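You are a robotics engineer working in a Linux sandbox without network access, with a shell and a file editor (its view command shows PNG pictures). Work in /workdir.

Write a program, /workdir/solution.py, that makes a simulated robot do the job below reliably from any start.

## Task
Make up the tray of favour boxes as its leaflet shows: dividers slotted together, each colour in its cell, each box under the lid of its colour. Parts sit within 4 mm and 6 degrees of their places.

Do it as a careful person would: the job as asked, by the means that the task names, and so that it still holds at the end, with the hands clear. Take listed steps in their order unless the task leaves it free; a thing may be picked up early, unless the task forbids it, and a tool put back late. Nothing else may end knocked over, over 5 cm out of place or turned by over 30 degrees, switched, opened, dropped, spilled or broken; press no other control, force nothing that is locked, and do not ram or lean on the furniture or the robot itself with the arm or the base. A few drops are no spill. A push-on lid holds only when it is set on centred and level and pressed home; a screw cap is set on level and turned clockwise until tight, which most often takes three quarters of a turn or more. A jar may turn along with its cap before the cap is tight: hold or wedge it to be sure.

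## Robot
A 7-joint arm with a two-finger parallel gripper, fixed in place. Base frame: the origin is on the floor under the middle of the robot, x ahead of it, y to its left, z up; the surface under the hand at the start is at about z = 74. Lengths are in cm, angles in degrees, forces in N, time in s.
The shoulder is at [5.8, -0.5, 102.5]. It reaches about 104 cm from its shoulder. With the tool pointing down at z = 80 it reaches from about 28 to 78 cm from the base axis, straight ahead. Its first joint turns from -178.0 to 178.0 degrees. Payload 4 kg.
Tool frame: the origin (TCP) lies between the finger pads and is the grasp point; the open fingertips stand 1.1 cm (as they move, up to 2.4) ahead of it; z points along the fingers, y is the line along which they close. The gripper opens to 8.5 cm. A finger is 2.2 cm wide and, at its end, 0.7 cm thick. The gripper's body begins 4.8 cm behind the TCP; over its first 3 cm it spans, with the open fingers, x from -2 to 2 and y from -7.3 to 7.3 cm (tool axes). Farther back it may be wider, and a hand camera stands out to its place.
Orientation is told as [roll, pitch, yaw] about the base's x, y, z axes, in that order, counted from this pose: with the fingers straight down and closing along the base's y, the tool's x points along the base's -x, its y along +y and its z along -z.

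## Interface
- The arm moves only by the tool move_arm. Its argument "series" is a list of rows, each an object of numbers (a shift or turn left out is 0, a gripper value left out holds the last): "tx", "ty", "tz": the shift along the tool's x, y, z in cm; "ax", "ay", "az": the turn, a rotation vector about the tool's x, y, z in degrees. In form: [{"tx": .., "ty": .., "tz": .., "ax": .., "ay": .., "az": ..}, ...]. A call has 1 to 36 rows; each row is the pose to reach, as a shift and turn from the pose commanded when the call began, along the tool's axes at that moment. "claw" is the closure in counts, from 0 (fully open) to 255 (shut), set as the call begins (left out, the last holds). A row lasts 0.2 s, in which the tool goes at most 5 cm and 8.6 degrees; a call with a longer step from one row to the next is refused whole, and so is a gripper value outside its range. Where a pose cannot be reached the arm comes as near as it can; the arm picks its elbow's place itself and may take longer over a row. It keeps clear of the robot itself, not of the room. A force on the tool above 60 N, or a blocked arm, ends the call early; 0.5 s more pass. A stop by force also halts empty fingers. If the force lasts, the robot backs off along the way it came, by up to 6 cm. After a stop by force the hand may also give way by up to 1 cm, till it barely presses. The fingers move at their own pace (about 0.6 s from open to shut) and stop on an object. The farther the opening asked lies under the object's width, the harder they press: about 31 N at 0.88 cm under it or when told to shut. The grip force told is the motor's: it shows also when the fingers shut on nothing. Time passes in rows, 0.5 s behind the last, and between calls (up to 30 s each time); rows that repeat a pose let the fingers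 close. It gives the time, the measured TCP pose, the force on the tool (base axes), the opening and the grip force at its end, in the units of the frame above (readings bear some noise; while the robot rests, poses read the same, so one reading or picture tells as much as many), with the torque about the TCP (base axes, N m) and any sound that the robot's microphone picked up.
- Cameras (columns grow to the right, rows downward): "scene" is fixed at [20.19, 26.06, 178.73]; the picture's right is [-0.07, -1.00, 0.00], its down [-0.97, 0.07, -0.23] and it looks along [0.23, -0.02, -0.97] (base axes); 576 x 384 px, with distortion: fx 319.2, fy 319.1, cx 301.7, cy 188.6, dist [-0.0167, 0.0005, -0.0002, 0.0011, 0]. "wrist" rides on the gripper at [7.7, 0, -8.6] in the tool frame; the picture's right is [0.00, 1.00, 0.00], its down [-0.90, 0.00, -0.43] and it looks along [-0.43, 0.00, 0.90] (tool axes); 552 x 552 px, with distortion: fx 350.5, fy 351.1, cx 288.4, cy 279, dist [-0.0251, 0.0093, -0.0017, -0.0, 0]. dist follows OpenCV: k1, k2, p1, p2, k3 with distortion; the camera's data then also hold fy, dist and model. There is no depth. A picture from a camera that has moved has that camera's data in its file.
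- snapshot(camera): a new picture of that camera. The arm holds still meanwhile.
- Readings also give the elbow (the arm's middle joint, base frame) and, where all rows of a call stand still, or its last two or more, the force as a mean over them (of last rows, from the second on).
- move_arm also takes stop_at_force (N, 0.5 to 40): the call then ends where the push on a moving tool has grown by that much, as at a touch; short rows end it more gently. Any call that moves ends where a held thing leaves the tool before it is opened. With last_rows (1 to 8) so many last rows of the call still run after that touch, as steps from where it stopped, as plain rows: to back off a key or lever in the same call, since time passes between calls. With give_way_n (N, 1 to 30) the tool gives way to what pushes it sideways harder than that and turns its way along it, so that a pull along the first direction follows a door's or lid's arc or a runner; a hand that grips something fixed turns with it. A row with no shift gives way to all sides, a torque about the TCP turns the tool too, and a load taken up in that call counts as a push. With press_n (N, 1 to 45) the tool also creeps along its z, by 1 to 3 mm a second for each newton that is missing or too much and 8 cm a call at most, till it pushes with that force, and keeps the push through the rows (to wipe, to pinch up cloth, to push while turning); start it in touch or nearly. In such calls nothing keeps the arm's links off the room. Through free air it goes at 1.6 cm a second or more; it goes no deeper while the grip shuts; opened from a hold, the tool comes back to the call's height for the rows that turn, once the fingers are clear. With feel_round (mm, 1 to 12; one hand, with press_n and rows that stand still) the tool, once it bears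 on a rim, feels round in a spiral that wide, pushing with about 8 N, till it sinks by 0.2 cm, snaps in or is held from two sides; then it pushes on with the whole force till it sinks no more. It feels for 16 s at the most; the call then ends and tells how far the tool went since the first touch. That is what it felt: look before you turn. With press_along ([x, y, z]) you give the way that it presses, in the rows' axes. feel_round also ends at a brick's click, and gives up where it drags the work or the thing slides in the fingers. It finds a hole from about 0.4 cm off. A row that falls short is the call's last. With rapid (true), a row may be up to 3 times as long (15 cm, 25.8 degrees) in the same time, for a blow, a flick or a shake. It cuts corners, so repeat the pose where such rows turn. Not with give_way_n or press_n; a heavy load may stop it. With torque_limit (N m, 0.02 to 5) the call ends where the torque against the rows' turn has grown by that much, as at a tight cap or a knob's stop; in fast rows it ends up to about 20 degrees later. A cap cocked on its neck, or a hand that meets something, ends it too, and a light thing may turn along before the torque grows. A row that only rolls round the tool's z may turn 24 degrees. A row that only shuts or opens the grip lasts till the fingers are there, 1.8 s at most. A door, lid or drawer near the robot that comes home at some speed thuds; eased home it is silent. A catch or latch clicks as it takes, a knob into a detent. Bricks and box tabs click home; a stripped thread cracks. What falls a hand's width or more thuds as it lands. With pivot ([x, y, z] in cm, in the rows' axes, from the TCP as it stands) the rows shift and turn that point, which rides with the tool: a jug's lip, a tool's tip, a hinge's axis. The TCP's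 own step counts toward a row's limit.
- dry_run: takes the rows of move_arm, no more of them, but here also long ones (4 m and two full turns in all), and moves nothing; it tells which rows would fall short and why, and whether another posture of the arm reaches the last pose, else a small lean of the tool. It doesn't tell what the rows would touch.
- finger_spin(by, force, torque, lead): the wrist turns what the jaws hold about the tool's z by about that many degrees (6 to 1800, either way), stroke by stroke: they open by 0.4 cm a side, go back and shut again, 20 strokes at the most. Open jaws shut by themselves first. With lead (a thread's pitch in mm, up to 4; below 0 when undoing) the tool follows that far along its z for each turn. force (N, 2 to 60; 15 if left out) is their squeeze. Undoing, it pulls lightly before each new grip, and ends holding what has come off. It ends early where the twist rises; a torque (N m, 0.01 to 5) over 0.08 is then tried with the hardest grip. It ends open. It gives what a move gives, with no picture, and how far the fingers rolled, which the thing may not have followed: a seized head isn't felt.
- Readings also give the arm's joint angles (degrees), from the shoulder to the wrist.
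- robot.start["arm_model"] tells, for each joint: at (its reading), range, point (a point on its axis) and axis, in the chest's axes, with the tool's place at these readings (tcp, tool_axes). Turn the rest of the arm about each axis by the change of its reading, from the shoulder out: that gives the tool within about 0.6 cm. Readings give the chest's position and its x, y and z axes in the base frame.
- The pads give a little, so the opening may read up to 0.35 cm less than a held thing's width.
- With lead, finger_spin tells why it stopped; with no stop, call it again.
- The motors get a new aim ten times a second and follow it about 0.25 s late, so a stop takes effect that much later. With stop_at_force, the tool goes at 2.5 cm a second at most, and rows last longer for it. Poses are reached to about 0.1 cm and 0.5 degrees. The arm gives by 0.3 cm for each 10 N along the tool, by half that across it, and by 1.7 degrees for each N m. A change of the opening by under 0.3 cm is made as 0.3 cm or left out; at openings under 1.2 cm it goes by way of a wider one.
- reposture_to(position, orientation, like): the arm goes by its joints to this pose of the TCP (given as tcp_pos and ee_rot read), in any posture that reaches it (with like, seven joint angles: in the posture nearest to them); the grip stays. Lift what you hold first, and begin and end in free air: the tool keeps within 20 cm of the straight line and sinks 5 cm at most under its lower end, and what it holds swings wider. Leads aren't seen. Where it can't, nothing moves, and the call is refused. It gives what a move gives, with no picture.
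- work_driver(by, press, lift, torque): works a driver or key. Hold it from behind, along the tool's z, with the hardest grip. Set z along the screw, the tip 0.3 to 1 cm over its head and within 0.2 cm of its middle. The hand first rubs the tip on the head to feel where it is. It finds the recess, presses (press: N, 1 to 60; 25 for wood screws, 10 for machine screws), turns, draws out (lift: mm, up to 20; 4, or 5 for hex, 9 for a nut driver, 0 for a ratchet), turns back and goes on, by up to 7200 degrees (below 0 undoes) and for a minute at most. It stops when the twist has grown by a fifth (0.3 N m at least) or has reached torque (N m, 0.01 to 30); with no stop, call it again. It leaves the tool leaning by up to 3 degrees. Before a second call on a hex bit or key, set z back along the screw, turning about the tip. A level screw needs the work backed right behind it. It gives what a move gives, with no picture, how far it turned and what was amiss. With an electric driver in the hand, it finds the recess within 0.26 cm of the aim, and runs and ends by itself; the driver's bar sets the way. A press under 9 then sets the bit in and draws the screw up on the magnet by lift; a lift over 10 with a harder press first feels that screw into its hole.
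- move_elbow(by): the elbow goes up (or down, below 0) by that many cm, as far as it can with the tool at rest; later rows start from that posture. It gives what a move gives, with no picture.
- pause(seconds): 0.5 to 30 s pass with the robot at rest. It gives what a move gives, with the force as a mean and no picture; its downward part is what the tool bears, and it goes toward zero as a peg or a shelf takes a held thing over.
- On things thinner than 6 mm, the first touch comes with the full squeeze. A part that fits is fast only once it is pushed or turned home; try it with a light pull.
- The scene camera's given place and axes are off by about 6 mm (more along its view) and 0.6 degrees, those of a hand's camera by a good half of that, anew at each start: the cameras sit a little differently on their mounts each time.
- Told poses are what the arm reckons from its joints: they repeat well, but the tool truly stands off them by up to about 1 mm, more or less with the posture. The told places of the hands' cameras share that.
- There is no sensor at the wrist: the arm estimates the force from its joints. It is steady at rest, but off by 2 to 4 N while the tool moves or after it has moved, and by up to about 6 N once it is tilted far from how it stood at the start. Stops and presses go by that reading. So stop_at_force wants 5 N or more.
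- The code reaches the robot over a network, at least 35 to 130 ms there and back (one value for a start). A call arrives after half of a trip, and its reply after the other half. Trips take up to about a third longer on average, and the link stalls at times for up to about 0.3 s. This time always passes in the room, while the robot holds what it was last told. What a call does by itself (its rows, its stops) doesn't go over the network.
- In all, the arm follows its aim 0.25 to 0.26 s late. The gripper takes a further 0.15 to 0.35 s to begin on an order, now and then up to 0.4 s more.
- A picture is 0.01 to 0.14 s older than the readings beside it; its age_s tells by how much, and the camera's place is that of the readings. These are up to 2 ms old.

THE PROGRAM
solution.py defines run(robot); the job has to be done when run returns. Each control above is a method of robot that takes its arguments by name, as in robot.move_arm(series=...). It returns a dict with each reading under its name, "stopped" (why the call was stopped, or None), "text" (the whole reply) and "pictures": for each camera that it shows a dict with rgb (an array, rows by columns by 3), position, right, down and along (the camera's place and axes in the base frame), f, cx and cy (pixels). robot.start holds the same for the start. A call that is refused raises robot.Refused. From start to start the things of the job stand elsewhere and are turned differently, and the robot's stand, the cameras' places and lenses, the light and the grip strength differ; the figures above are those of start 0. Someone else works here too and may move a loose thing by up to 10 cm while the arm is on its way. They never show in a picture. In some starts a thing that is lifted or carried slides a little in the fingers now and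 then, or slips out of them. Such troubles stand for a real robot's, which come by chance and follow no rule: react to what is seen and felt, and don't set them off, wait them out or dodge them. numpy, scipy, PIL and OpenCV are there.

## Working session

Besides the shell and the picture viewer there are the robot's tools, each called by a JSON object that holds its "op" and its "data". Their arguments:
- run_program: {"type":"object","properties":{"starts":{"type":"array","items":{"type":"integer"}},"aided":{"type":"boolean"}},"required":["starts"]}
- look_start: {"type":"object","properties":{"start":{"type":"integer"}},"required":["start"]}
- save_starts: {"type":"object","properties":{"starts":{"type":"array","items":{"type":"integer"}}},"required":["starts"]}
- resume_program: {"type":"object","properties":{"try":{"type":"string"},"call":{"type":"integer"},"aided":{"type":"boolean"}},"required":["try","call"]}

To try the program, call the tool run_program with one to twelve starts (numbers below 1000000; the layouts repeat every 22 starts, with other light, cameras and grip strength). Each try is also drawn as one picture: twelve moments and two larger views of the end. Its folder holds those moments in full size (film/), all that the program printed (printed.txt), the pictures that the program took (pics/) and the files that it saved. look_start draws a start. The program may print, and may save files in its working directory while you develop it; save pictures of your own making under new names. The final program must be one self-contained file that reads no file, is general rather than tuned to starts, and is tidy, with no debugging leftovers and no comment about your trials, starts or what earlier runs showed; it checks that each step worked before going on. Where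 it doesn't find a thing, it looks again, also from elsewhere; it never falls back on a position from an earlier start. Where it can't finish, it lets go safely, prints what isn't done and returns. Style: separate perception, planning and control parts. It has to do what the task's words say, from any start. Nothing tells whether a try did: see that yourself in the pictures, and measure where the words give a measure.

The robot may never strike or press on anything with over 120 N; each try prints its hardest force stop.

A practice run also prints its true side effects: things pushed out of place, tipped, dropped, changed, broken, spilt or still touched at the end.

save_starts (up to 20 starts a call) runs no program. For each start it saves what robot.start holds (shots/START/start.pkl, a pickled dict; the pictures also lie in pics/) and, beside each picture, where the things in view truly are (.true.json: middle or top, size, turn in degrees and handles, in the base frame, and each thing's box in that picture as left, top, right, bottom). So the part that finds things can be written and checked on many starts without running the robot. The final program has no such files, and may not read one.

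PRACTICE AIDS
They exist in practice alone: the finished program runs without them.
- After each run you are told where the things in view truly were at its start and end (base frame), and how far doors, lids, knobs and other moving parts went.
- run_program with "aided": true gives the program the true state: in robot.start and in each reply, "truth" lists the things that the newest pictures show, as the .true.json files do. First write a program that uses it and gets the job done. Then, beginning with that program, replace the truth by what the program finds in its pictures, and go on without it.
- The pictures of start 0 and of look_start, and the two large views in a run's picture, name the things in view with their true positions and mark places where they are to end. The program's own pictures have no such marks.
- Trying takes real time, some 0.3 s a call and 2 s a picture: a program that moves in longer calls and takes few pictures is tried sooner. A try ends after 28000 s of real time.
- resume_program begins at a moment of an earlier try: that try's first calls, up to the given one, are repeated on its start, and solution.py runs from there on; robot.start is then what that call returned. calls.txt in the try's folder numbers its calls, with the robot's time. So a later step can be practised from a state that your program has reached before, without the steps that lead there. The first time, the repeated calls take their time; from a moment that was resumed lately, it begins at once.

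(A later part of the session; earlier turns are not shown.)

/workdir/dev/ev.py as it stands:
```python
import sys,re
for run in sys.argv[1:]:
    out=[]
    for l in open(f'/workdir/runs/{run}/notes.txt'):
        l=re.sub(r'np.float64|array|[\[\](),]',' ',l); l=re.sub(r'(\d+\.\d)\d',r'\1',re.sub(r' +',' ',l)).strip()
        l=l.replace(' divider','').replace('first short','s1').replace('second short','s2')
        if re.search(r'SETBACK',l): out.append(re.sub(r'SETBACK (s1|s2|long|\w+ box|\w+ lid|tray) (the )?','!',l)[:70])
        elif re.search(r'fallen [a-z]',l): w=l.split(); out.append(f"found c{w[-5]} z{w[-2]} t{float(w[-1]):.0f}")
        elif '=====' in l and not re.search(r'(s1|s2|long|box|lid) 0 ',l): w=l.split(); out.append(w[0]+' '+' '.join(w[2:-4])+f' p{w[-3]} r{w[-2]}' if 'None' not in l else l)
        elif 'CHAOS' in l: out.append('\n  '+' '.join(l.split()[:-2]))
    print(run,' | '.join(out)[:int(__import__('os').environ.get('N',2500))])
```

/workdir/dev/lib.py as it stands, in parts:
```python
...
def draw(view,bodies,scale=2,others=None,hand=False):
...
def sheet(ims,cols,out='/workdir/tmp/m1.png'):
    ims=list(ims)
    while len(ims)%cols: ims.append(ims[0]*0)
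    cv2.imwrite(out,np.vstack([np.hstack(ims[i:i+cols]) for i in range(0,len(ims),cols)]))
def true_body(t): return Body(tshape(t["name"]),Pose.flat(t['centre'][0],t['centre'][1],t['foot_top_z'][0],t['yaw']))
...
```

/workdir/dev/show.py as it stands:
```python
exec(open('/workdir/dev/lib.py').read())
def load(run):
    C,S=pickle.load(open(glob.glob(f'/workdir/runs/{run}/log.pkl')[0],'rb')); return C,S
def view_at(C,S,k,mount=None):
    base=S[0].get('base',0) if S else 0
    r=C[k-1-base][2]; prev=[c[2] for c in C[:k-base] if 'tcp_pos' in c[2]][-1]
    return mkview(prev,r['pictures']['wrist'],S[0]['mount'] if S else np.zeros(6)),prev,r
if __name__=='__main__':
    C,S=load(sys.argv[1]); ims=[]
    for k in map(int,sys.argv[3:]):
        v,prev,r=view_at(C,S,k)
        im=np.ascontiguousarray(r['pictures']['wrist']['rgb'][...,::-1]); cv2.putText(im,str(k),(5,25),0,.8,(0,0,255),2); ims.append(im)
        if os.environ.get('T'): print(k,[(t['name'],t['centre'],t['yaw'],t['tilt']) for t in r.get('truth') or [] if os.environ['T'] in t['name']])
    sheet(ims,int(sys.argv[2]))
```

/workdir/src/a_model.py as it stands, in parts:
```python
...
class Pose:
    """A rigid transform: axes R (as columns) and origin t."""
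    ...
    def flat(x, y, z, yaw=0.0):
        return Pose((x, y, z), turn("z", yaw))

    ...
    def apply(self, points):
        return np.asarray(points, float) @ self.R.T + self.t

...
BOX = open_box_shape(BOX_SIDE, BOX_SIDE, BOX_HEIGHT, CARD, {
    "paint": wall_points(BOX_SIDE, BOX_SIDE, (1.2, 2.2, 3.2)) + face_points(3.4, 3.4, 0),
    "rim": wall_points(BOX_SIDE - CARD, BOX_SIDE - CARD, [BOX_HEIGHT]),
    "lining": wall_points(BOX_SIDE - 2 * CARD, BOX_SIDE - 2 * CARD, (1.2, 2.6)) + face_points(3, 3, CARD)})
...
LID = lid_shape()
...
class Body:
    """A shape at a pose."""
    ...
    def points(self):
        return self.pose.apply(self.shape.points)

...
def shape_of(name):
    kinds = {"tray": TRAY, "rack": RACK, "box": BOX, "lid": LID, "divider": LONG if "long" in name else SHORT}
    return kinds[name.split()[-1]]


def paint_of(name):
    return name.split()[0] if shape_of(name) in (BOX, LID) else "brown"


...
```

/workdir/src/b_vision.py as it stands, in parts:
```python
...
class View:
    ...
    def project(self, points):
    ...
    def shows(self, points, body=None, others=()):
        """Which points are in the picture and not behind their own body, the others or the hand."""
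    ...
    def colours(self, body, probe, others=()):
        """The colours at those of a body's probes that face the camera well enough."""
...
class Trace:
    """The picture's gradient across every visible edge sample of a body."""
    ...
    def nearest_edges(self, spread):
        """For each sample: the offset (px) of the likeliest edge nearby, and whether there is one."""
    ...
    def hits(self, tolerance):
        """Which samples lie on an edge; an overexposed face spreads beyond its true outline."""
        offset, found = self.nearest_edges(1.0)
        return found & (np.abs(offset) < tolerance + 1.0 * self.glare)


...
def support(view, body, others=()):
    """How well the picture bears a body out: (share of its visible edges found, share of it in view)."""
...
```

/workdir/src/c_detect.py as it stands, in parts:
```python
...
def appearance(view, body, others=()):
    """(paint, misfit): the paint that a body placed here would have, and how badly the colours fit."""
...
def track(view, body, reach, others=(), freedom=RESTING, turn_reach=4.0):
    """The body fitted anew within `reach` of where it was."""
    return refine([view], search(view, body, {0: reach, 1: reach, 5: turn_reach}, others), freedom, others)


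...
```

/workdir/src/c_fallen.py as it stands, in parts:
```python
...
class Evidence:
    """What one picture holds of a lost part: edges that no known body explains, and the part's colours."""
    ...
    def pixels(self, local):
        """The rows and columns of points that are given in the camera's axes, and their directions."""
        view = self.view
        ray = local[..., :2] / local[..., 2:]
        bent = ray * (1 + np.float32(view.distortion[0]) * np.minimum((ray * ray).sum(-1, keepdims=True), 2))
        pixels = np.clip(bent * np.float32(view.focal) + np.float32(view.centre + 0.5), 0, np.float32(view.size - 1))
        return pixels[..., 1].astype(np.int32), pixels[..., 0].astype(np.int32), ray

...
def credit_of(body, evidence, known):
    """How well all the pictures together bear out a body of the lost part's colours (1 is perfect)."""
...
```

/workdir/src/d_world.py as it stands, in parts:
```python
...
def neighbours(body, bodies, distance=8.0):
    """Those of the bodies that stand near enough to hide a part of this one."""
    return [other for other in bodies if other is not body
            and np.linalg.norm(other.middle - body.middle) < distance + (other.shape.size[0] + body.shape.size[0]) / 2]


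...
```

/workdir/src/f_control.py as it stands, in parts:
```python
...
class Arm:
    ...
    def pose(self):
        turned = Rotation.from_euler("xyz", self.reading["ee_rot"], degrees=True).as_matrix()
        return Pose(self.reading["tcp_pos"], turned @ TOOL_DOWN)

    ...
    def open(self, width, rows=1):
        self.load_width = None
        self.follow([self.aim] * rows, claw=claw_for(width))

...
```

{"op": "run_program", "data": {"starts": [23,27,29,30,33,42], "aided": true}}

```text
start 23: the program ran to its end; ended at 1246 s after 662 calls; force stops 0; side effects: none; picture: runs/017_start23/film.png
truly, at the start (base frame, cm): brown favour tray middle [57.5, 14.5, 75.2], turned -90.0 degrees; long slotted divider middle [74.6, 18.7, 76.1], turned -88.0 degrees; short slotted divider middle [67.0, 18.5, 76.1], turned -88.0 degrees; short slotted divider middle [70.8, 18.6, 76.1], turned -88.0 degrees; red favour box middle [50.0, 50.5, 76.0], turned 147.0 degrees; red favour box lid middle [45.9, 24.8, 74.8], turned 36.0 degrees; yellow favour box middle [65.3, 30.4, 76.0], turned -175.0 degrees; yellow favour box lid middle [50.3, -5.8, 74.8], turned -28.0 degrees; green favour box middle [71.5, 42.5, 76.0], turned 99.0 degrees; green favour box lid middle [62.6, -15.0, 74.8], turned 127.0 degrees; pink favour box middle [48.5, 37.2, 76.0], turned 64.0 degrees; pink favour box lid middle [59.9, 0.0, 74.8], turned -123.0 degrees; blue favour box middle [44.0, 11.4, 76.0], turned -143.0 degrees; blue favour box lid middle [70.9, 4.9, 74.8], turned -120.0 degrees; white favour box middle [58.5, 42.9, 76.0], turned -124.0 degrees; white favour box lid middle [71.5, -22.4, 74.8], turned -59.0 degrees
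truly, at the end (base frame, cm): brown favour tray middle [57.8, 14.9, 75.2], turned -91.0 degrees; short slotted divider middle [57.9, 17.6, 75.4], turned -1.0 degrees; red favour box lid middle [60.7, 20.3, 77.7], turned 88.0 degrees; yellow favour box lid middle [60.6, 14.9, 77.7], turned -91.0 degrees; green favour box lid middle [60.6, 9.5, 77.7], turned -91.0 degrees; pink favour box lid middle [55.4, 20.4, 77.7], turned 179.0 degrees; blue favour box lid middle [55.2, 15.0, 77.7], turned -91.0 degrees; white favour box lid middle [55.1, 9.5, 77.7], turned -1.0 degrees; divider rack middle [72.0, 18.6, 74.7], turned -88.0 degrees; favour tray leaflet middle [96.1, 16.4, 87.3], turned -88.0 degrees
DONE {'long divider': 3, 'first short divider': 2, 'second short divider': 2, 'pink box': 1, 'red lid': 1, 'yellow lid': 1}

start 27: the program ran to its end; ended at 1055 s after 556 calls; force stops 0; side effects: none; picture: runs/017_start27/film.png
truly, at the start (base frame, cm): brown favour tray middle [50.3, 15.1, 75.2], turned -84.0 degrees; long slotted divider middle [67.0, 29.3, 76.1], turned -58.0 degrees; short slotted divider middle [60.5, 25.3, 76.1], turned -58.0 degrees; short slotted divider middle [63.8, 27.3, 76.1], turned -58.0 degrees; red favour box middle [57.4, 41.1, 76.0], turned 71.0 degrees; red favour box lid middle [63.0, -3.8, 74.8], turned 14.0 degrees; yellow favour box middle [26.7, 41.5, 76.0], turned -153.0 degrees; yellow favour box lid middle [88.2, 8.3, 74.8], turned 105.0 degrees; green favour box middle [36.3, 50.8, 76.0], turned -113.0 degrees; green favour box lid middle [77.2, 17.5, 74.8], turned -100.0 degrees; pink favour box middle [52.6, 48.4, 76.0], turned 93.0 degrees; pink favour box lid middle [66.4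, 7.9, 74.8], turned -153.0 degrees; blue favour box middle [33.1, 31.6, 76.0], turned 79.0 degrees; blue favour box lid middle [80.0, 0.9, 74.8], turned 35.0 degrees; white favour box middle [44.5, 33.5, 76.0], turned 74.0 degrees; white favour box lid middle [74.5, -7.6, 74.8], turned 123.0 degrees
truly, at the end (base frame, cm): brown favour tray middle [51.1, 15.4, 75.2], turned -83.0 degrees; short slotted divider middle [50.8, 18.1, 75.4], turned 7.0 degrees; red favour box lid middle [53.3, 21.2, 77.7], turned -173.0 degrees; yellow favour box lid middle [53.9, 15.8, 77.7], turned -173.0 degrees; green favour box lid middle [54.6, 10.5, 77.7], turned -83.0 degrees; pink favour box lid middle [47.9, 20.4, 77.7], turned -173.0 degrees; blue favour box lid middle [48.5, 15.0, 77.7], turned 7.0 degrees; white favour box lid middle [49.2, 9.6, 77.7], turned 96.0 degrees; divider rack middle [63.7, 27.2, 74.7], turned -58.0 degrees
DONE {'second short divider': 1, 'red box': 3, 'red lid': 1, 'yellow lid': 1, 'green lid': 1, 'blue lid': 1}

start 29: the program ran to its end; ended at 1316 s after 548 calls; force stops 0; side effects: none; picture: runs/017_start29/film.png
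truly, at the start (base frame, cm): brown favour tray middle [37.9, 46.5, 75.2], turned 121.0 degrees; long slotted divider middle [61.9, 41.0, 76.1], turned -47.0 degrees; short slotted divider middle [56.3, 35.8, 76.1], turned -47.0 degrees; short slotted divider middle [59.1, 38.4, 76.1], turned -47.0 degrees; red favour box middle [48.3, 31.5, 76.0], turned 112.0 degrees; red favour box lid middle [55.0, 8.5, 74.8], turned 67.0 degrees; yellow favour box middle [38.4, 27.8, 76.0], turned 54.0 degrees; yellow favour box lid middle [76.2, 23.7, 74.8], turned -59.0 degrees; green favour box middle [30.5, 60.0, 76.0], turned 18.0 degrees; green favour box lid middle [49.6, 20.7, 74.8], turned 163.0 degrees; pink favour box middle [46.5, 55.3, 76.0], turned -119.0 degrees; pink favour box lid middle [72.1, 32.9, 74.8], turned 34.0 degrees; blue favour box middle [25.5, 40.3, 76.0], turned 130.0 degrees; blue favour box lid middle [73.4, 11.9, 74.8], turned 107.0 degrees; white favour box middle [21.1, 53.3, 76.0], turned -7.0 degrees; white favour box lid middle [61.5, 22.8, 74.8], turned -100.0 degrees
truly, at the end (base frame, cm): brown favour tray middle [37.8, 46.6, 75.2], turned 121.0 degrees; long slotted divider middle [37.8, 46.7, 75.4], turned -59.0 degrees; short slotted divider middle [36.4, 49.0, 75.4], turned 31.0 degrees; short slotted divider middle [39.2, 44.3, 75.4], turned 31.0 degrees; red favour box middle [37.4, 52.7, 76.3], turned 121.0 degrees; red favour box lid middle [28.1, 38.1, 74.8], turned 120.0 degrees; yellow favour box middle [40.2, 48.0, 76.3], turned 121.0 degrees; yellow favour box lid middle [76.2, 23.7, 74.8], turned -59.0 degrees; green favour box middle [43.0, 43.4, 76.3], turned 31.0 degrees; green favour box lid middle [49.6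, 20.7, 74.8], turned 163.0 degrees; pink favour box middle [32.8, 49.9, 76.3], turned -149.0 degrees; pink favour box lid middle [72.1, 32.9, 74.8], turned 34.0 degrees; blue favour box middle [35.6, 45.3, 76.3], turned 121.0 degrees; blue favour box lid middle [73.4, 11.9, 74.8], turned 107.0 degrees; white favour box middle [38.4, 40.5, 76.3], turned -59.0 degrees; white favour box lid middle [61.5, 22.8, 74.8], turned -100.0 degrees
FAILED Unfinished('the red box was not found') {'long divider': 1, 'second short divider': 1, 'red lid': 1}

start 30: the program ran to its end; ended at 1143 s after 614 calls; force stops 0; side effects: none; picture: runs/017_start30/film.png
truly, at the start (base frame, cm): brown favour tray middle [49.0, 22.3, 75.2], turned -53.0 degrees; long slotted divider middle [63.9, 38.5, 76.1], turned -62.0 degrees; short slotted divider middle [57.2, 34.9, 76.1], turned -62.0 degrees; short slotted divider middle [60.6, 36.7, 76.1], turned -62.0 degrees; red favour box middle [37.9, 39.8, 76.0], turned -30.0 degrees; red favour box lid middle [77.4, 1.4, 74.8], turned 5.0 degrees; yellow favour box middle [29.4, 59.4, 76.0], turned 91.0 degrees; yellow favour box lid middle [43.9, 10.6, 74.8], turned 20.0 degrees; green favour box middle [34.3, 31.7, 76.0], turned -172.0 degrees; green favour box lid middle [67.7, -4.4, 74.8], turned 36.0 degrees; pink favour box middle [42.4, 54.6, 76.0], turned 51.0 degrees; pink favour box lid middle [89.2, 22.0, 74.8], turned -179.0 degrees; blue favour box middle [24.2, 40.8, 76.0], turned 30.0 degrees; blue favour box lid middle [58.7, 10.0, 74.8], turned -173.0 degrees; white favour box middle [33.2, 51.7, 76.0], turned 43.0 degrees; white favour box lid middle [68.5, 23.4, 74.8], turned 40.0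 degrees
truly, at the end (base frame, cm): brown favour tray middle [49.1, 22.5, 75.2], turned -53.0 degrees; short slotted divider middle [47.6, 24.7, 75.4], turned -143.0 degrees; red favour box lid middle [48.1, 28.5, 77.7], turned 37.0 degrees; yellow favour box lid middle [51.4, 24.1, 77.7], turned -54.0 degrees; green favour box lid middle [54.7, 19.7, 77.7], turned -54.0 degrees; pink favour box lid middle [43.9, 25.2, 77.7], turned -143.0 degrees; blue favour box lid middle [47.0, 20.8, 77.7], turned -54.0 degrees; white favour box lid middle [50.3, 16.4, 77.7], turned 37.0 degrees; divider rack middle [60.2, 36.4, 74.7], turned -61.0 degrees; favour tray leaflet middle [64.7, 61.1, 87.3], turned -38.0 degrees
DONE {'long divider': 3, 'second short divider': 2, 'green box': 1, 'white box': 1, 'yellow lid': 1, 'blue lid': 1}

start 33: the program ran to its end; ended at 840 s after 464 calls; force stops 0; side effects: none; picture: runs/017_start33/film.png
truly, at the start (base frame, cm): brown favour tray middle [40.3, 33.6, 75.2], turned 118.0 degrees; long slotted divider middle [55.1, 48.7, 76.1], turned -56.0 degrees; short slotted divider middle [48.7, 44.4, 76.1], turned -56.0 degrees; short slotted divider middle [51.9, 46.5, 76.1], turned -56.0 degrees; red favour box middle [12.9, 57.6, 76.0], turned 165.0 degrees; red favour box lid middle [54.2, 20.7, 74.8], turned 178.0 degrees; yellow favour box middle [28.0, 28.8, 76.0], turned 49.0 degrees; yellow favour box lid middle [73.8, 24.2, 74.8], turned -24.0 degrees; green favour box middle [26.8, 52.2, 76.0], turned 156.0 degrees; green favour box lid middle [60.5, 0.8, 74.8], turned -39.0 degrees; pink favour box middle [35.0, 67.3, 76.0], turned -176.0 degrees; pink favour box lid middle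 [65.2, 18.0, 74.8], turned -156.0 degrees; blue favour box middle [20.0, 36.9, 76.0], turned 63.0 degrees; blue favour box lid middle [60.1, 26.2, 74.8], turned -47.0 degrees; white favour box middle [37.5, 52.2, 76.0], turned 62.0 degrees; white favour box lid middle [66.3, 34.7, 74.8], turned -159.0 degrees
truly, at the end (base frame, cm): brown favour tray middle [40.4, 33.4, 75.2], turned 118.0 degrees; short slotted divider middle [39.1, 35.8, 75.4], turned -151.0 degrees; red favour box lid middle [40.2, 39.6, 77.7], turned -151.0 degrees; yellow favour box lid middle [42.8, 34.7, 77.7], turned 119.0 degrees; green favour box lid middle [45.4, 30.0, 77.7], turned 119.0 degrees; pink favour box lid middle [35.5, 36.9, 77.7], turned -151.0 degrees; blue favour box lid middle [38.1, 32.1, 77.7], turned 29.0 degrees; white favour box lid middle [40.8, 27.4, 77.7], turned -151.0 degrees; divider rack middle [51.9, 46.5, 74.7], turned -56.0 degrees; favour tray leaflet middle [63.2, 63.1, 87.3], turned -43.0 degrees
DONE {'yellow box': 1, 'pink box': 1, 'white box': 1, 'pink lid': 1, 'blue lid': 1}

start 42: the program ran to its end; ended at 1268 s after 587 calls; force stops 0; side effects: none; picture: runs/017_start42/film.png
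truly, at the start (base frame, cm): brown favour tray middle [38.7, 28.2, 75.2], turned -52.0 degrees; long slotted divider middle [54.3, 41.6, 76.1], turned -33.0 degrees; short slotted divider middle [50.2, 35.2, 76.1], turned -33.0 degrees; short slotted divider middle [52.2, 38.4, 76.1], turned -33.0 degrees; red favour box middle [19.1, 46.9, 76.0], turned -122.0 degrees; red favour box lid middle [30.1, 18.9, 74.8], turned -10.0 degrees; yellow favour box middle [36.4, 13.7, 76.0], turned -39.0 degrees; yellow favour box lid middle [56.9, 22.1, 74.8], turned 27.0 degrees; green favour box middle [35.3, 50.5, 76.0], turned 41.0 degrees; green favour box lid middle [67.8, 1.1, 74.8], turned -121.0 degrees; pink favour box middle [25.8, 34.9, 76.0], turned -156.0 degrees; pink favour box lid middle [49.0, 11.1, 74.8], turned -92.0 degrees; blue favour box middle [32.8, 61.1, 76.0], turned 33.0 degrees; blue favour box lid middle [41.6, 5.0, 74.8], turned 61.0 degrees; white favour box middle [24.9, 57.7, 76.0], turned -62.0 degrees; white favour box lid middle [54.4, 1.1, 74.8], turned 158.0 degrees
truly, at the end (base frame, cm): brown favour tray middle [39.2, 28.4, 75.2], turned -53.0 degrees; short slotted divider middle [37.6, 30.6, 75.4], turned 38.0 degrees; red favour box lid middle [38.2, 34.4, 77.7], turned -52.0 degrees; yellow favour box lid middle [41.5, 30.1, 77.7], turned 37.0 degrees; green favour box lid middle [44.7, 25.7, 77.7], turned -53.0 degrees; pink favour box lid middle [33.9, 31.0, 77.7], turned -52.0 degrees; blue favour box lid middle [37.3, 26.8, 77.7], turned 127.0 degrees; white favour box lid middle [40.5, 22.5, 77.7], turned -143.0 degrees; divider rack middle [52.2, 38.4, 74.7], turned -33.0 degrees; favour tray leaflet middle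 [68.3, 52.4, 87.3], turned -40.0 degrees
DONE {'long divider': 1, 'red box': 1, 'pink box': 2, 'white box': 2, 'yellow lid': 1, 'green lid': 1, 'pink lid': 1, 'white lid': 1}
```

```bash
cd /workdir; N=1500 python dev/ev.py 017_start23 017_start27 017_start29 017_start30 017_start33 017_start42
```

```text
017_start23 
  35 CHAOS long | 38 !jaws are empty | found c0.7 z75.7 t90 | 48 long 2 p8.7 r-7.8 | 62 long 1 p0. r-55. | 70 !jaws are empty | found c0.7 z78.2 t89 | 80 long 2 p-19.4 r-15.7 | 92 !jaws are empty | found c0.7 z75.7 t108 | 102 long 2 p-28.3 r-20.3 | 116 long 1 p-0.0 r-55. | 
  158 CHAOS s1 | 160 !jaws are empty | found c0.6 z76.2 t154 | 170 s1 3 p-0.1 r-26.4 | 187 s1 3 p-0. r35. | 190 !s1 is not where it should be | found c0.7 z74.3 t82 | 200 s1 2 p-0.3 r-0.3 | 214 s1 1 p-0. r60. | 253 !s2 is not where it should be | found c0.8 z76.0 t29 | 263 s2 1 p0.2 r1.0 | 
  268 CHAOS s2 | 271 !jaws are empty | found c0.6 z76.0 t11 | 339 green box 1 p-15. r0. | 
  376 CHAOS pink box | 379 !jaws are empty | found c0.8 z76.3 t90 | 389 pink box 2 p5. r0. | 402 pink box 1 p30. r0. | 485 !red lid caught at the mouth of its place | 
  519 CHAOS yellow lid | 522 !jaws are empty | found c0.7 z74.7 t180 | 532 yellow lid 2 p40. r0. | 546 yellow lid 1 p45. r0.
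017_start27 
  77 CHAOS s2 | 80 !jaws are empty | found c0.7 z77.6 t0 | 118 !jaws are empty | found c0.6 z75.9 t0 | 
  135 CHAOS red box | 138 !jaws are empty | found c0.8 z76.3 t90 | 147 red box 1 p30. r0. | 149 !red box is not where it should be | found c0.7 z76.4 t90 | 159 red box 1 p30. r0. | 
  295 CHAOS red lid | 298 !jaws are empty | found c0.7 z74.8 t179 | 308 red lid 2 p30. r-0. | 325 red lid 1 p40. r0. | 359 yellow lid 1 p-20. r0. | 
  367 CHAOS yellow lid | 370 !jaws are empty | found c0.8 z74.8 t1 | 380 yellow lid 1 p-20. r0. | 416 green lid 1 p-10. r-0. | 
  423 CHAOS green lid | 426 !jaws are empty | found c0.7 z74.8 t1 | 477 blue lid 1 p-10. r0. | 497 !jaws are empty | found c0.7 z74.8 t1
017_start29 
  37 CHAOS long | 40 !jaws are empty | found c0.8 z74.3 t94 | 50 long 2 p-0. r-0. | 64 long 1 p-0. r-55. | 
  131 CHAOS s2 | 134 !jaws are empty | found c0.7 z75.3 t83 | 143 s2 2 p-12. r6.6 | 157 s2 1 p0. r-60. | 316 !red box is not where it should be | found c0.4 z76.3 t2 | found c0.4 z76.3 t1 | found c0.4 z76.3 t0 | found c0.3 z76.2 t0 | found c0.4 z76.3 t1 | found c0.3 z76.2 t1 | found c0.3 z78.1 t73 | found c0.1 z77.6 t21 | found c0.1 z76.9 t161 | found c0.2 z77.5 t112 | found c0.2 z76.7 t74 | found c0.1 z79.1 t113 | found c0.2 z77.8 t33 | found c0.1 z80.3 t69 | found c0.2 z78.9 t67 | found c0.2 z75.9 t180 | found c0.2 z76.2 t1 | found c0.1 z77.4 t30 | found c0.3 z79.3 t78 | found c0.2 z77.8 t32 | found c0.4 z78.4 t88 | found c0.3 z76.3 t2
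017_start30 
  33 CHAOS long | 36 !jaws are empty | found c0.8 z75.4 t74 | 46 long 2 p0.2 r0.3 | 59 long 1 p-0. r55. | 62 !long is not where it should be | found c0.8 z74.1 t91 | 73 long 2 p-0. r0. | 92 long 1 p0. r-55. | 101 !jaws are empty | found c0.7 z78.2 t90 | 111 long 2 p0.0 r8.5 | 125 long 1 p0. r60. | 187 !s2 is not where it should be | found c0.6 z75.9 t18 | 
  208 CHAOS s2 | 210 !jaws are empty | found c0.7 z76.5 t19 | 
  298 CHAOS green box | 300 !jaws are empty | found c0.6 z76.2 t0 | found c0.6 z76.2 t0 | 
  346 CHAOS white box | 349 !jaws are empty | found c0.8 z75.9 t0 | 398 red lid 1 p-10. r-0. | 
  440 CHAOS yellow lid | 442 !jaws are empty | found c0.6 z78.4 t8 | 487 pink lid 1 p-30. r-0. | 
  532 CHAOS blue lid | 535 !jaws are empty | found c0.6 z78.2 t17 | 545 blue lid 1 p2.0 r0.0
017_start33 
  78 CHAOS s2 | 
  112 CHAOS yellow box | 115 !jaws are empty | found c0.7 z77.2 t35 | 164 pink box 1 p-5. r0. | 
  169 CHAOS pink box | 172 !jaws are empty | found c0.7 z76. t0 | 182 pink box 1 p-5. r0. | 
  221 CHAOS white box | 224 !jaws are empty | found c0.7 z76.3 t90 | 234 white box 1 p35. r0. | 304 yellow lid 1 p-10. r-0. | 
  367 CHAOS pink lid | 370 !jaws are empty | found c0.7 z74.8 t0 | 
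  404 CHAOS blue lid | 407 !jaws are empty | found c0.7 z74.8 t1
017_start42 
  33 CHAOS long | 35 !jaws are empty | found c0.7 z76.0 t0 | 
  119 CHAOS red box | 121 !jaws are empty | found c0.5 z77.2 t34 | found c0.6 z77.1 t34 | 
  209 CHAOS pink box | 211 !jaws are empty | found c0.6 z75.9 t0 | 224 !pink box is not where it should be | found c0.6 z75.9 t0 | 256 !white box is not where it should be | found c0.4 z78.1 t128 | found c0.3 z77.9 t131 | found c0.4 z79.5 t55 | found c0.3 z78.7 t128 | found c0.7 z76.0 t0 | 
  312 CHAOS white box | 315 !jaws are empty | found c0.8 z76.0 t0 | 396 !jaws are empty | found c0.7 z74.8 t0 | 433 !jaws are empty | found c0.6 z79.2 t2 | found c0.6 z79.2 t2 | 
  480 CHAOS pink lid | 482 !jaws are empty | found c0.6 z78.3 t17 | 492 pink lid 1 p-2.4 r0.4 | 549 !jaws are empty | found c0.7 z74.8 t1
```

```bash
cd /workdir && grep -E "red box sup|loaded" runs/017_start29/notes.txt | cut -c1-140 | head -16; cat > dev/t22.py <<'EOF'
exec(open('/workdir/dev/show.py').read().split("if __name__")[0])
C,S=load(sys.argv[1]); name=sys.argv[2]; ims=[]; base=S[0].get('base',0)
k0=int(sys.argv[3]); s=[s for s in S if s['call']>=k0][0]
parts={n:Body(shape_of(n),Pose(*p)) for n,p in s['parts'].items()}; b0=parts.pop(name); o=neighbours(b0,parts.values())
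for k in [k for k in range(k0,k0+40) if C[k-1-base][0]=='snapshot'][:int(sys.argv[4])]:
    v,_,r=view_at(C,S,k)
    b=track(v,b0,.4,o); e=Evidence(v,list(parts.values()),paint_of(name),b.middle)
    cols=[]
    for layer,probe in enumerate(('paint','lining')):
        p=b.pose.apply(b.shape.probes.get(probe,np.zeros((0,3)))); c,rw=np.int32(v.project(p[v.shows(p,b,o)])+.5).T; cols+=[len(c),e.colours[layer,rw,c].mean() if len(c) else 0]
    print(k,np.round(support(v,b,o),2),appearance(v,b,o),round(credit_of(b,[e],o),2),np.round(cols,2))
    c=(v.project(b.middle)*3).astype(int); x,y=np.clip(c-210,0,552*3-420)
    ims.append(draw(v,[b],3,o)[y:y+420,x:x+420])
sheet(ims,3)
EOF
python dev/t22.py 017_start29 "red box" 316 6
```

```text
[50] loaded tray 0.88 [-0.01 -0.02 -0.02] 0.0 1 [0.13, 0.14, 0.15, 0.17, 0.17, 0.17, 0.22, 0.23, 0.27, 0.46, 0.49, 0.51, 0.83, 0.83, 0.83, 0
[50] red box sup 0.82 view 0.17 None mis inf at [48.33 31.54 74.  ] yaw 22.2 d [ 0.08  0.03 -0.  ] r [-0.   -0.    0.36]
[50] red box sup 0.69 view 1.00 red mis 0.5 at [48.31 31.45 74.  ] yaw 22.6 d [ 0.06 -0.06 -0.  ] r [-0.   -0.    0.71]
[50] red box sup 0.62 view 1.00 red mis 0.6 at [48.35 31.45 74.  ] yaw 21.6 d [ 0.1  -0.06 -0.  ] r [-0.  -0.  -0.3]
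[50] red box sup 0.59 view 1.00 red mis 0.5 at [48.34 31.43 74.  ] yaw 22.4 d [ 0.09 -0.08 -0.  ] r [0.  0.  0.5]
[104] loaded tray 0.87 [0.01 0.06 0.01] 0.04 2 
[125] loaded tray 0.95 [ 0.03 -0.02  0.02] -0.15 3 
[143] loaded tray 0.92 [-0.04 -0.01 -0.02] 0.04 3 [0.11, 0.12, 0.15, 0.15, 0.16, 0.18, 0.21, 0.28, 0.32, 0.33, 0.34, 0.4, 0.41, 0.51, 0.87, 
[143] red box sup 0.92 view 0.68 red mis 0.8 at [48.36 31.53 74.  ] yaw 22.1 d [0.05 0.08 0.  ] r [-0.    0.   -0.45]
[143] red box sup 0.58 view 1.00 red mis 0.7 at [48.29 31.48 74.  ] yaw 22.3 d [-0.02  0.03 -0.  ] r [ 0.   -0.   -0.24]
[143] red box sup 0.65 view 1.00 red mis 0.5 at [48.31 31.44 74.  ] yaw 21.5 d [-0. -0. -0.] r [-0.   -0.   -1.09]
[143] red box sup 0.61 view 1.00 red mis 0.6 at [48.31 31.46 74.  ] yaw 22.3 d [-0.    0.02 -0.  ] r [-0.   -0.   -0.24]
[196] loaded tray 0.7 [0.03 0.03 0.01] 0.12 4 
[198] red box sup 0.83 view 1.00 red mis 0.7 at [48.31 31.54 74.  ] yaw 21.8 d [-0.04  0.01 -0.  ] r [ 0.   -0.   -0.32]
[215] loaded tray 0.81 [-0.02  0.04  0.02] -0.34 5 
[215] red box sup 0.96 view 1.00 red mis 1.3 at [37.53 52.54 74.38] yaw 31.0 d [ 0.14 -0.04  0.13] r [ 0.04 -0.28  0.16]
316 [0.55 1.  ] ('red', 0.9691800078420313) 0.31 [ 0.  0. 56.  1.]
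319 [0. 0.] (None, inf) 0.0 [0 0 0 0]
326 [0.67 1.  ] ('yellow', 8.476903735225749) 0.33 [25.   0.7 31.   1. ]
328 [0.58 1.  ] ('red', 0.8812352823655265) 0.32 [24.    0.97 31.    1.  ]
330 [0.67 1.  ] ('red', 1.4863410973451017) 0.39 [24.    0.98 31.    0.99]
332 [0.72 1.  ] ('red', 3.5946061491368857) 0.41 [25.    0.99 31.    1.  ]
```

View /workdir/tmp/m1.png

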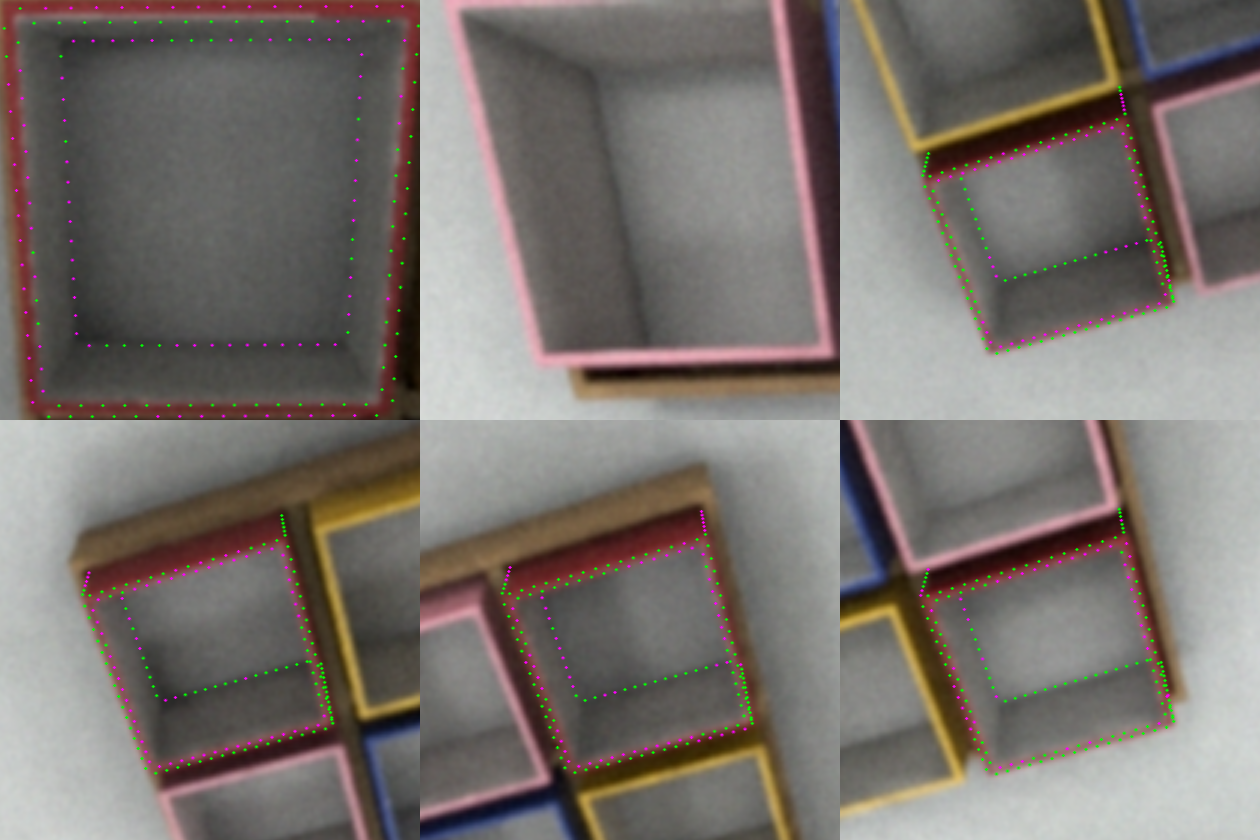

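```bash
cd /workdir && cat > dev/t23.py <<'EOF'
exec(open('/workdir/dev/show.py').read().split("if __name__")[0])
rng=np.random.default_rng(0)
def crit(v,b,o):
    t=Trace(v,b,o,3)
    if len(t.index)<30: return None
    off,f=t.nearest_edges(1.0); old=t.hits(.9); g=t.gradient; m=len(t.steps)//2; w=t.weights**2
    out=[np.average(old,weights=w)]
    for r in (.8,.7,.6): out.append(np.average(old|f&(abs(off)<2.2)&(g[:,m]>r*g[:,m-4:m+5].max(1)),weights=w))
    return out
for run in sys.argv[1:]:
    C,S=load(run); T=[];F=[];W=[]
    snaps=[k+1 for k,c in enumerate(C) if c[0]=='snapshot' and k>S[0]['call']]
    for k in rng.choice(snaps,22,replace=False):
        v,_,r=view_at(C,S,k); tr=[t for t in r.get('truth') or [] if t['tilt']<1 and 'leaflet' not in t['name'] and 'foot_top_z' in t]
        B=[true_body(t) for t in tr]
        for b in B:
            if b.shape not in (BOX,LID) or b.pose.t[2]>77.1 or b.shape is BOX and b.pose.t[2]>74.4: continue
            o=neighbours(b,B)
            if support(v,b,o)[1]<.5 or np.linalg.norm(b.middle-v.camera.t)>34: continue
            x=track(v,b,.3,o); c=crit(v,x,o)
            if c and np.linalg.norm(x.middle-b.middle)<.25:
                T.append(c); t=Trace(v,x,o,6); g=t.gradient; g=g[g.max(1)>25]; W+=list((g>g.max(1,keepdims=True)/2).sum(1)/2)
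            a=rng.uniform(0,6.28); y=track(v,Body(b.shape,Pose.flat(*(b.pose.t+rng.uniform(1.2,3)*np.array([np.cos(a),np.sin(a),0])),b.pose.yaw+rng.choice([0,20]))),.6,o)
            c=crit(v,y,o)
            if c and np.linalg.norm(y.middle-b.middle)>.5: F.append(c)
    print(run,len(T),'w',np.percentile(W,25),'true p5',np.percentile(T,5,axis=0).round(2),'false p95',np.percentile(F,95,axis=0).round(2),flush=True); del C,S
EOF
python dev/t23.py 017_start29 017_start23 017_start27 017_start30 017_start33 017_start42 015_start0 015_start1 015_start4 015_start19 014_start3 014_start10
```

```text
017_start29 53 w 3.0 true p5 [0.5  0.51 0.54 0.6 ] false p95 [0.61 0.63 0.65 0.68]
017_start23 53 w 2.0 true p5 [0.53 0.53 0.54 0.55] false p95 [0.61 0.62 0.62 0.65]
017_start27 58 w 2.5 true p5 [0.78 0.81 0.85 0.87] false p95 [0.49 0.51 0.54 0.58]
017_start30 61 w 2.0 true p5 [0.66 0.67 0.68 0.72] false p95 [0.56 0.57 0.61 0.62]
017_start33 42 w 2.5 true p5 [0.62 0.65 0.68 0.71] false p95 [0.63 0.63 0.66 0.66]
017_start42 38 w 3.0 true p5 [0.49 0.52 0.52 0.54] false p95 [0.43 0.45 0.49 0.51]
015_start0 47 w 2.0 true p5 [0.84 0.86 0.86 0.86] false p95 [0.59 0.59 0.6  0.63]
015_start1 63 w 2.5 true p5 [0.59 0.62 0.68 0.74] false p95 [0.51 0.56 0.59 0.65]
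015_start4 71 w 2.5 true p5 [0.55 0.57 0.6  0.64] false p95 [0.62 0.64 0.65 0.7 ]
015_start19 42 w 2.0 true p5 [0.58 0.58 0.59 0.61] false p95 [0.58 0.6  0.61 0.64]
014_start3 62 w 2.5 true p5 [0.8  0.8  0.8  0.81] false p95 [0.61 0.64 0.64 0.64]
014_start10 64 w 2.5 true p5 [0.52 0.53 0.53 0.56] false p95 [0.56 0.57 0.6  0.64]
```

```bash
cd /workdir && python - <<'EOF'
s=open('dev/t23.py').read()
s=s.replace('''    for r in (.8,.7,.6): out.append(np.average(old|f&(abs(off)<2.2)&(g[:,m]>r*g[:,m-4:m+5].max(1)),weights=w))
''','''    for lim in (2.5,3.5):
        d,j=cKDTree(t.pixels).query(t.pixels,2); P=b.shape.points[t.index]
        D=np.linalg.norm(P[:,None]-P[None],axis=2); np.fill_diagonal(D,9); D[np.abs((b.shape.tangents[t.index]@b.shape.tangents[t.index].T))<.9]=9
        j=D.argmin(1); gap=np.abs(((t.pixels[j]-t.pixels)*t.normals).sum(1)); tw=(D.min(1)<.3)&(gap<lim)
        out.append(np.average(old|(tw&old[j]),weights=w))
    out.append(np.average(old|((D.min(1)<.3)&old[j]),weights=w))
''').replace("T.append(c); t=","T.append(c); LOW.append((round(c[0],2),round(c[2],2),k,tr[B.index(b)]['name'].replace('favour ',''),round(support(v,b,o)[1],2))); t=").replace("T=[];","LOW=[];T=[];").replace("flush=True)","[tuple(map(str,x)) for x in sorted(LOW)[:0]],' '.join(f'{x[2]}:{x[3]}' for x in sorted(LOW)[:4]),flush=True)")
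open('dev/t23.py','w').write(s)
EOF
python dev/t23.py 017_start29 017_start23 017_start27 017_start30 017_start33 017_start42 015_start0 015_start1 015_start4 015_start19 014_start3 014_start10
```

```text
017_start29 53 w 3.0 true p5 [0.5  0.72 0.87 0.87] false p95 [0.61 0.79 0.79 0.79] [] 153:red box 543:pink box 545:pink box 545:blue box
017_start23 53 w 2.0 true p5 [0.53 0.63 0.65 0.65] false p95 [0.61 0.72 0.74 0.74] [] 210:blue box 506:red box 506:pink box 65:green box
017_start27 58 w 2.5 true p5 [0.78 0.9  0.9  0.95] false p95 [0.49 0.59 0.61 0.65] [] 126:blue box 124:red box 153:blue box 503:green box lid
017_start30 61 w 2.0 true p5 [0.66 0.92 0.94 0.94] false p95 [0.56 0.67 0.67 0.69] [] 541:blue box 54:yellow box 315:red box 305:red box
017_start33 42 w 2.5 true p5 [0.62 0.86 0.89 0.89] false p95 [0.63 0.64 0.71 0.71] [] 138:red box 448:white box 228:red box 228:blue box
017_start42 38 w 3.0 true p5 [0.49 0.57 0.69 0.7 ] false p95 [0.43 0.58 0.59 0.64] [] 195:yellow box 517:pink box 217:red box 404:green box
015_start0 47 w 2.0 true p5 [0.84 0.89 0.9  0.91] false p95 [0.59 0.73 0.75 0.76] [] 664:pink box 414:red box 664:blue box 664:red box lid
015_start1 63 w 2.5 true p5 [0.59 0.88 0.9  0.9 ] false p95 [0.51 0.72 0.78 0.78] [] 377:pink box 463:blue box 473:blue box 404:blue box
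015_start4 71 w 2.5 true p5 [0.55 0.82 0.93 0.93] false p95 [0.62 0.76 0.76 0.76] [] 332:green box 452:green box 320:green box 380:green box
015_start19 42 w 2.0 true p5 [0.58 0.61 0.63 0.64] false p95 [0.58 0.69 0.7  0.7 ] [] 119:pink box 396:pink box 361:yellow box lid 67:green box
014_start3 62 w 2.5 true p5 [0.8  0.91 0.94 0.97] false p95 [0.61 0.62 0.67 0.69] [] 256:red box 195:red box 195:green box 256:pink box
014_start10 64 w 2.5 true p5 [0.52 0.53 0.59 0.6 ] false p95 [0.56 0.66 0.67 0.73] [] 289:green box 271:yellow box 271:green box 363:blue box
```

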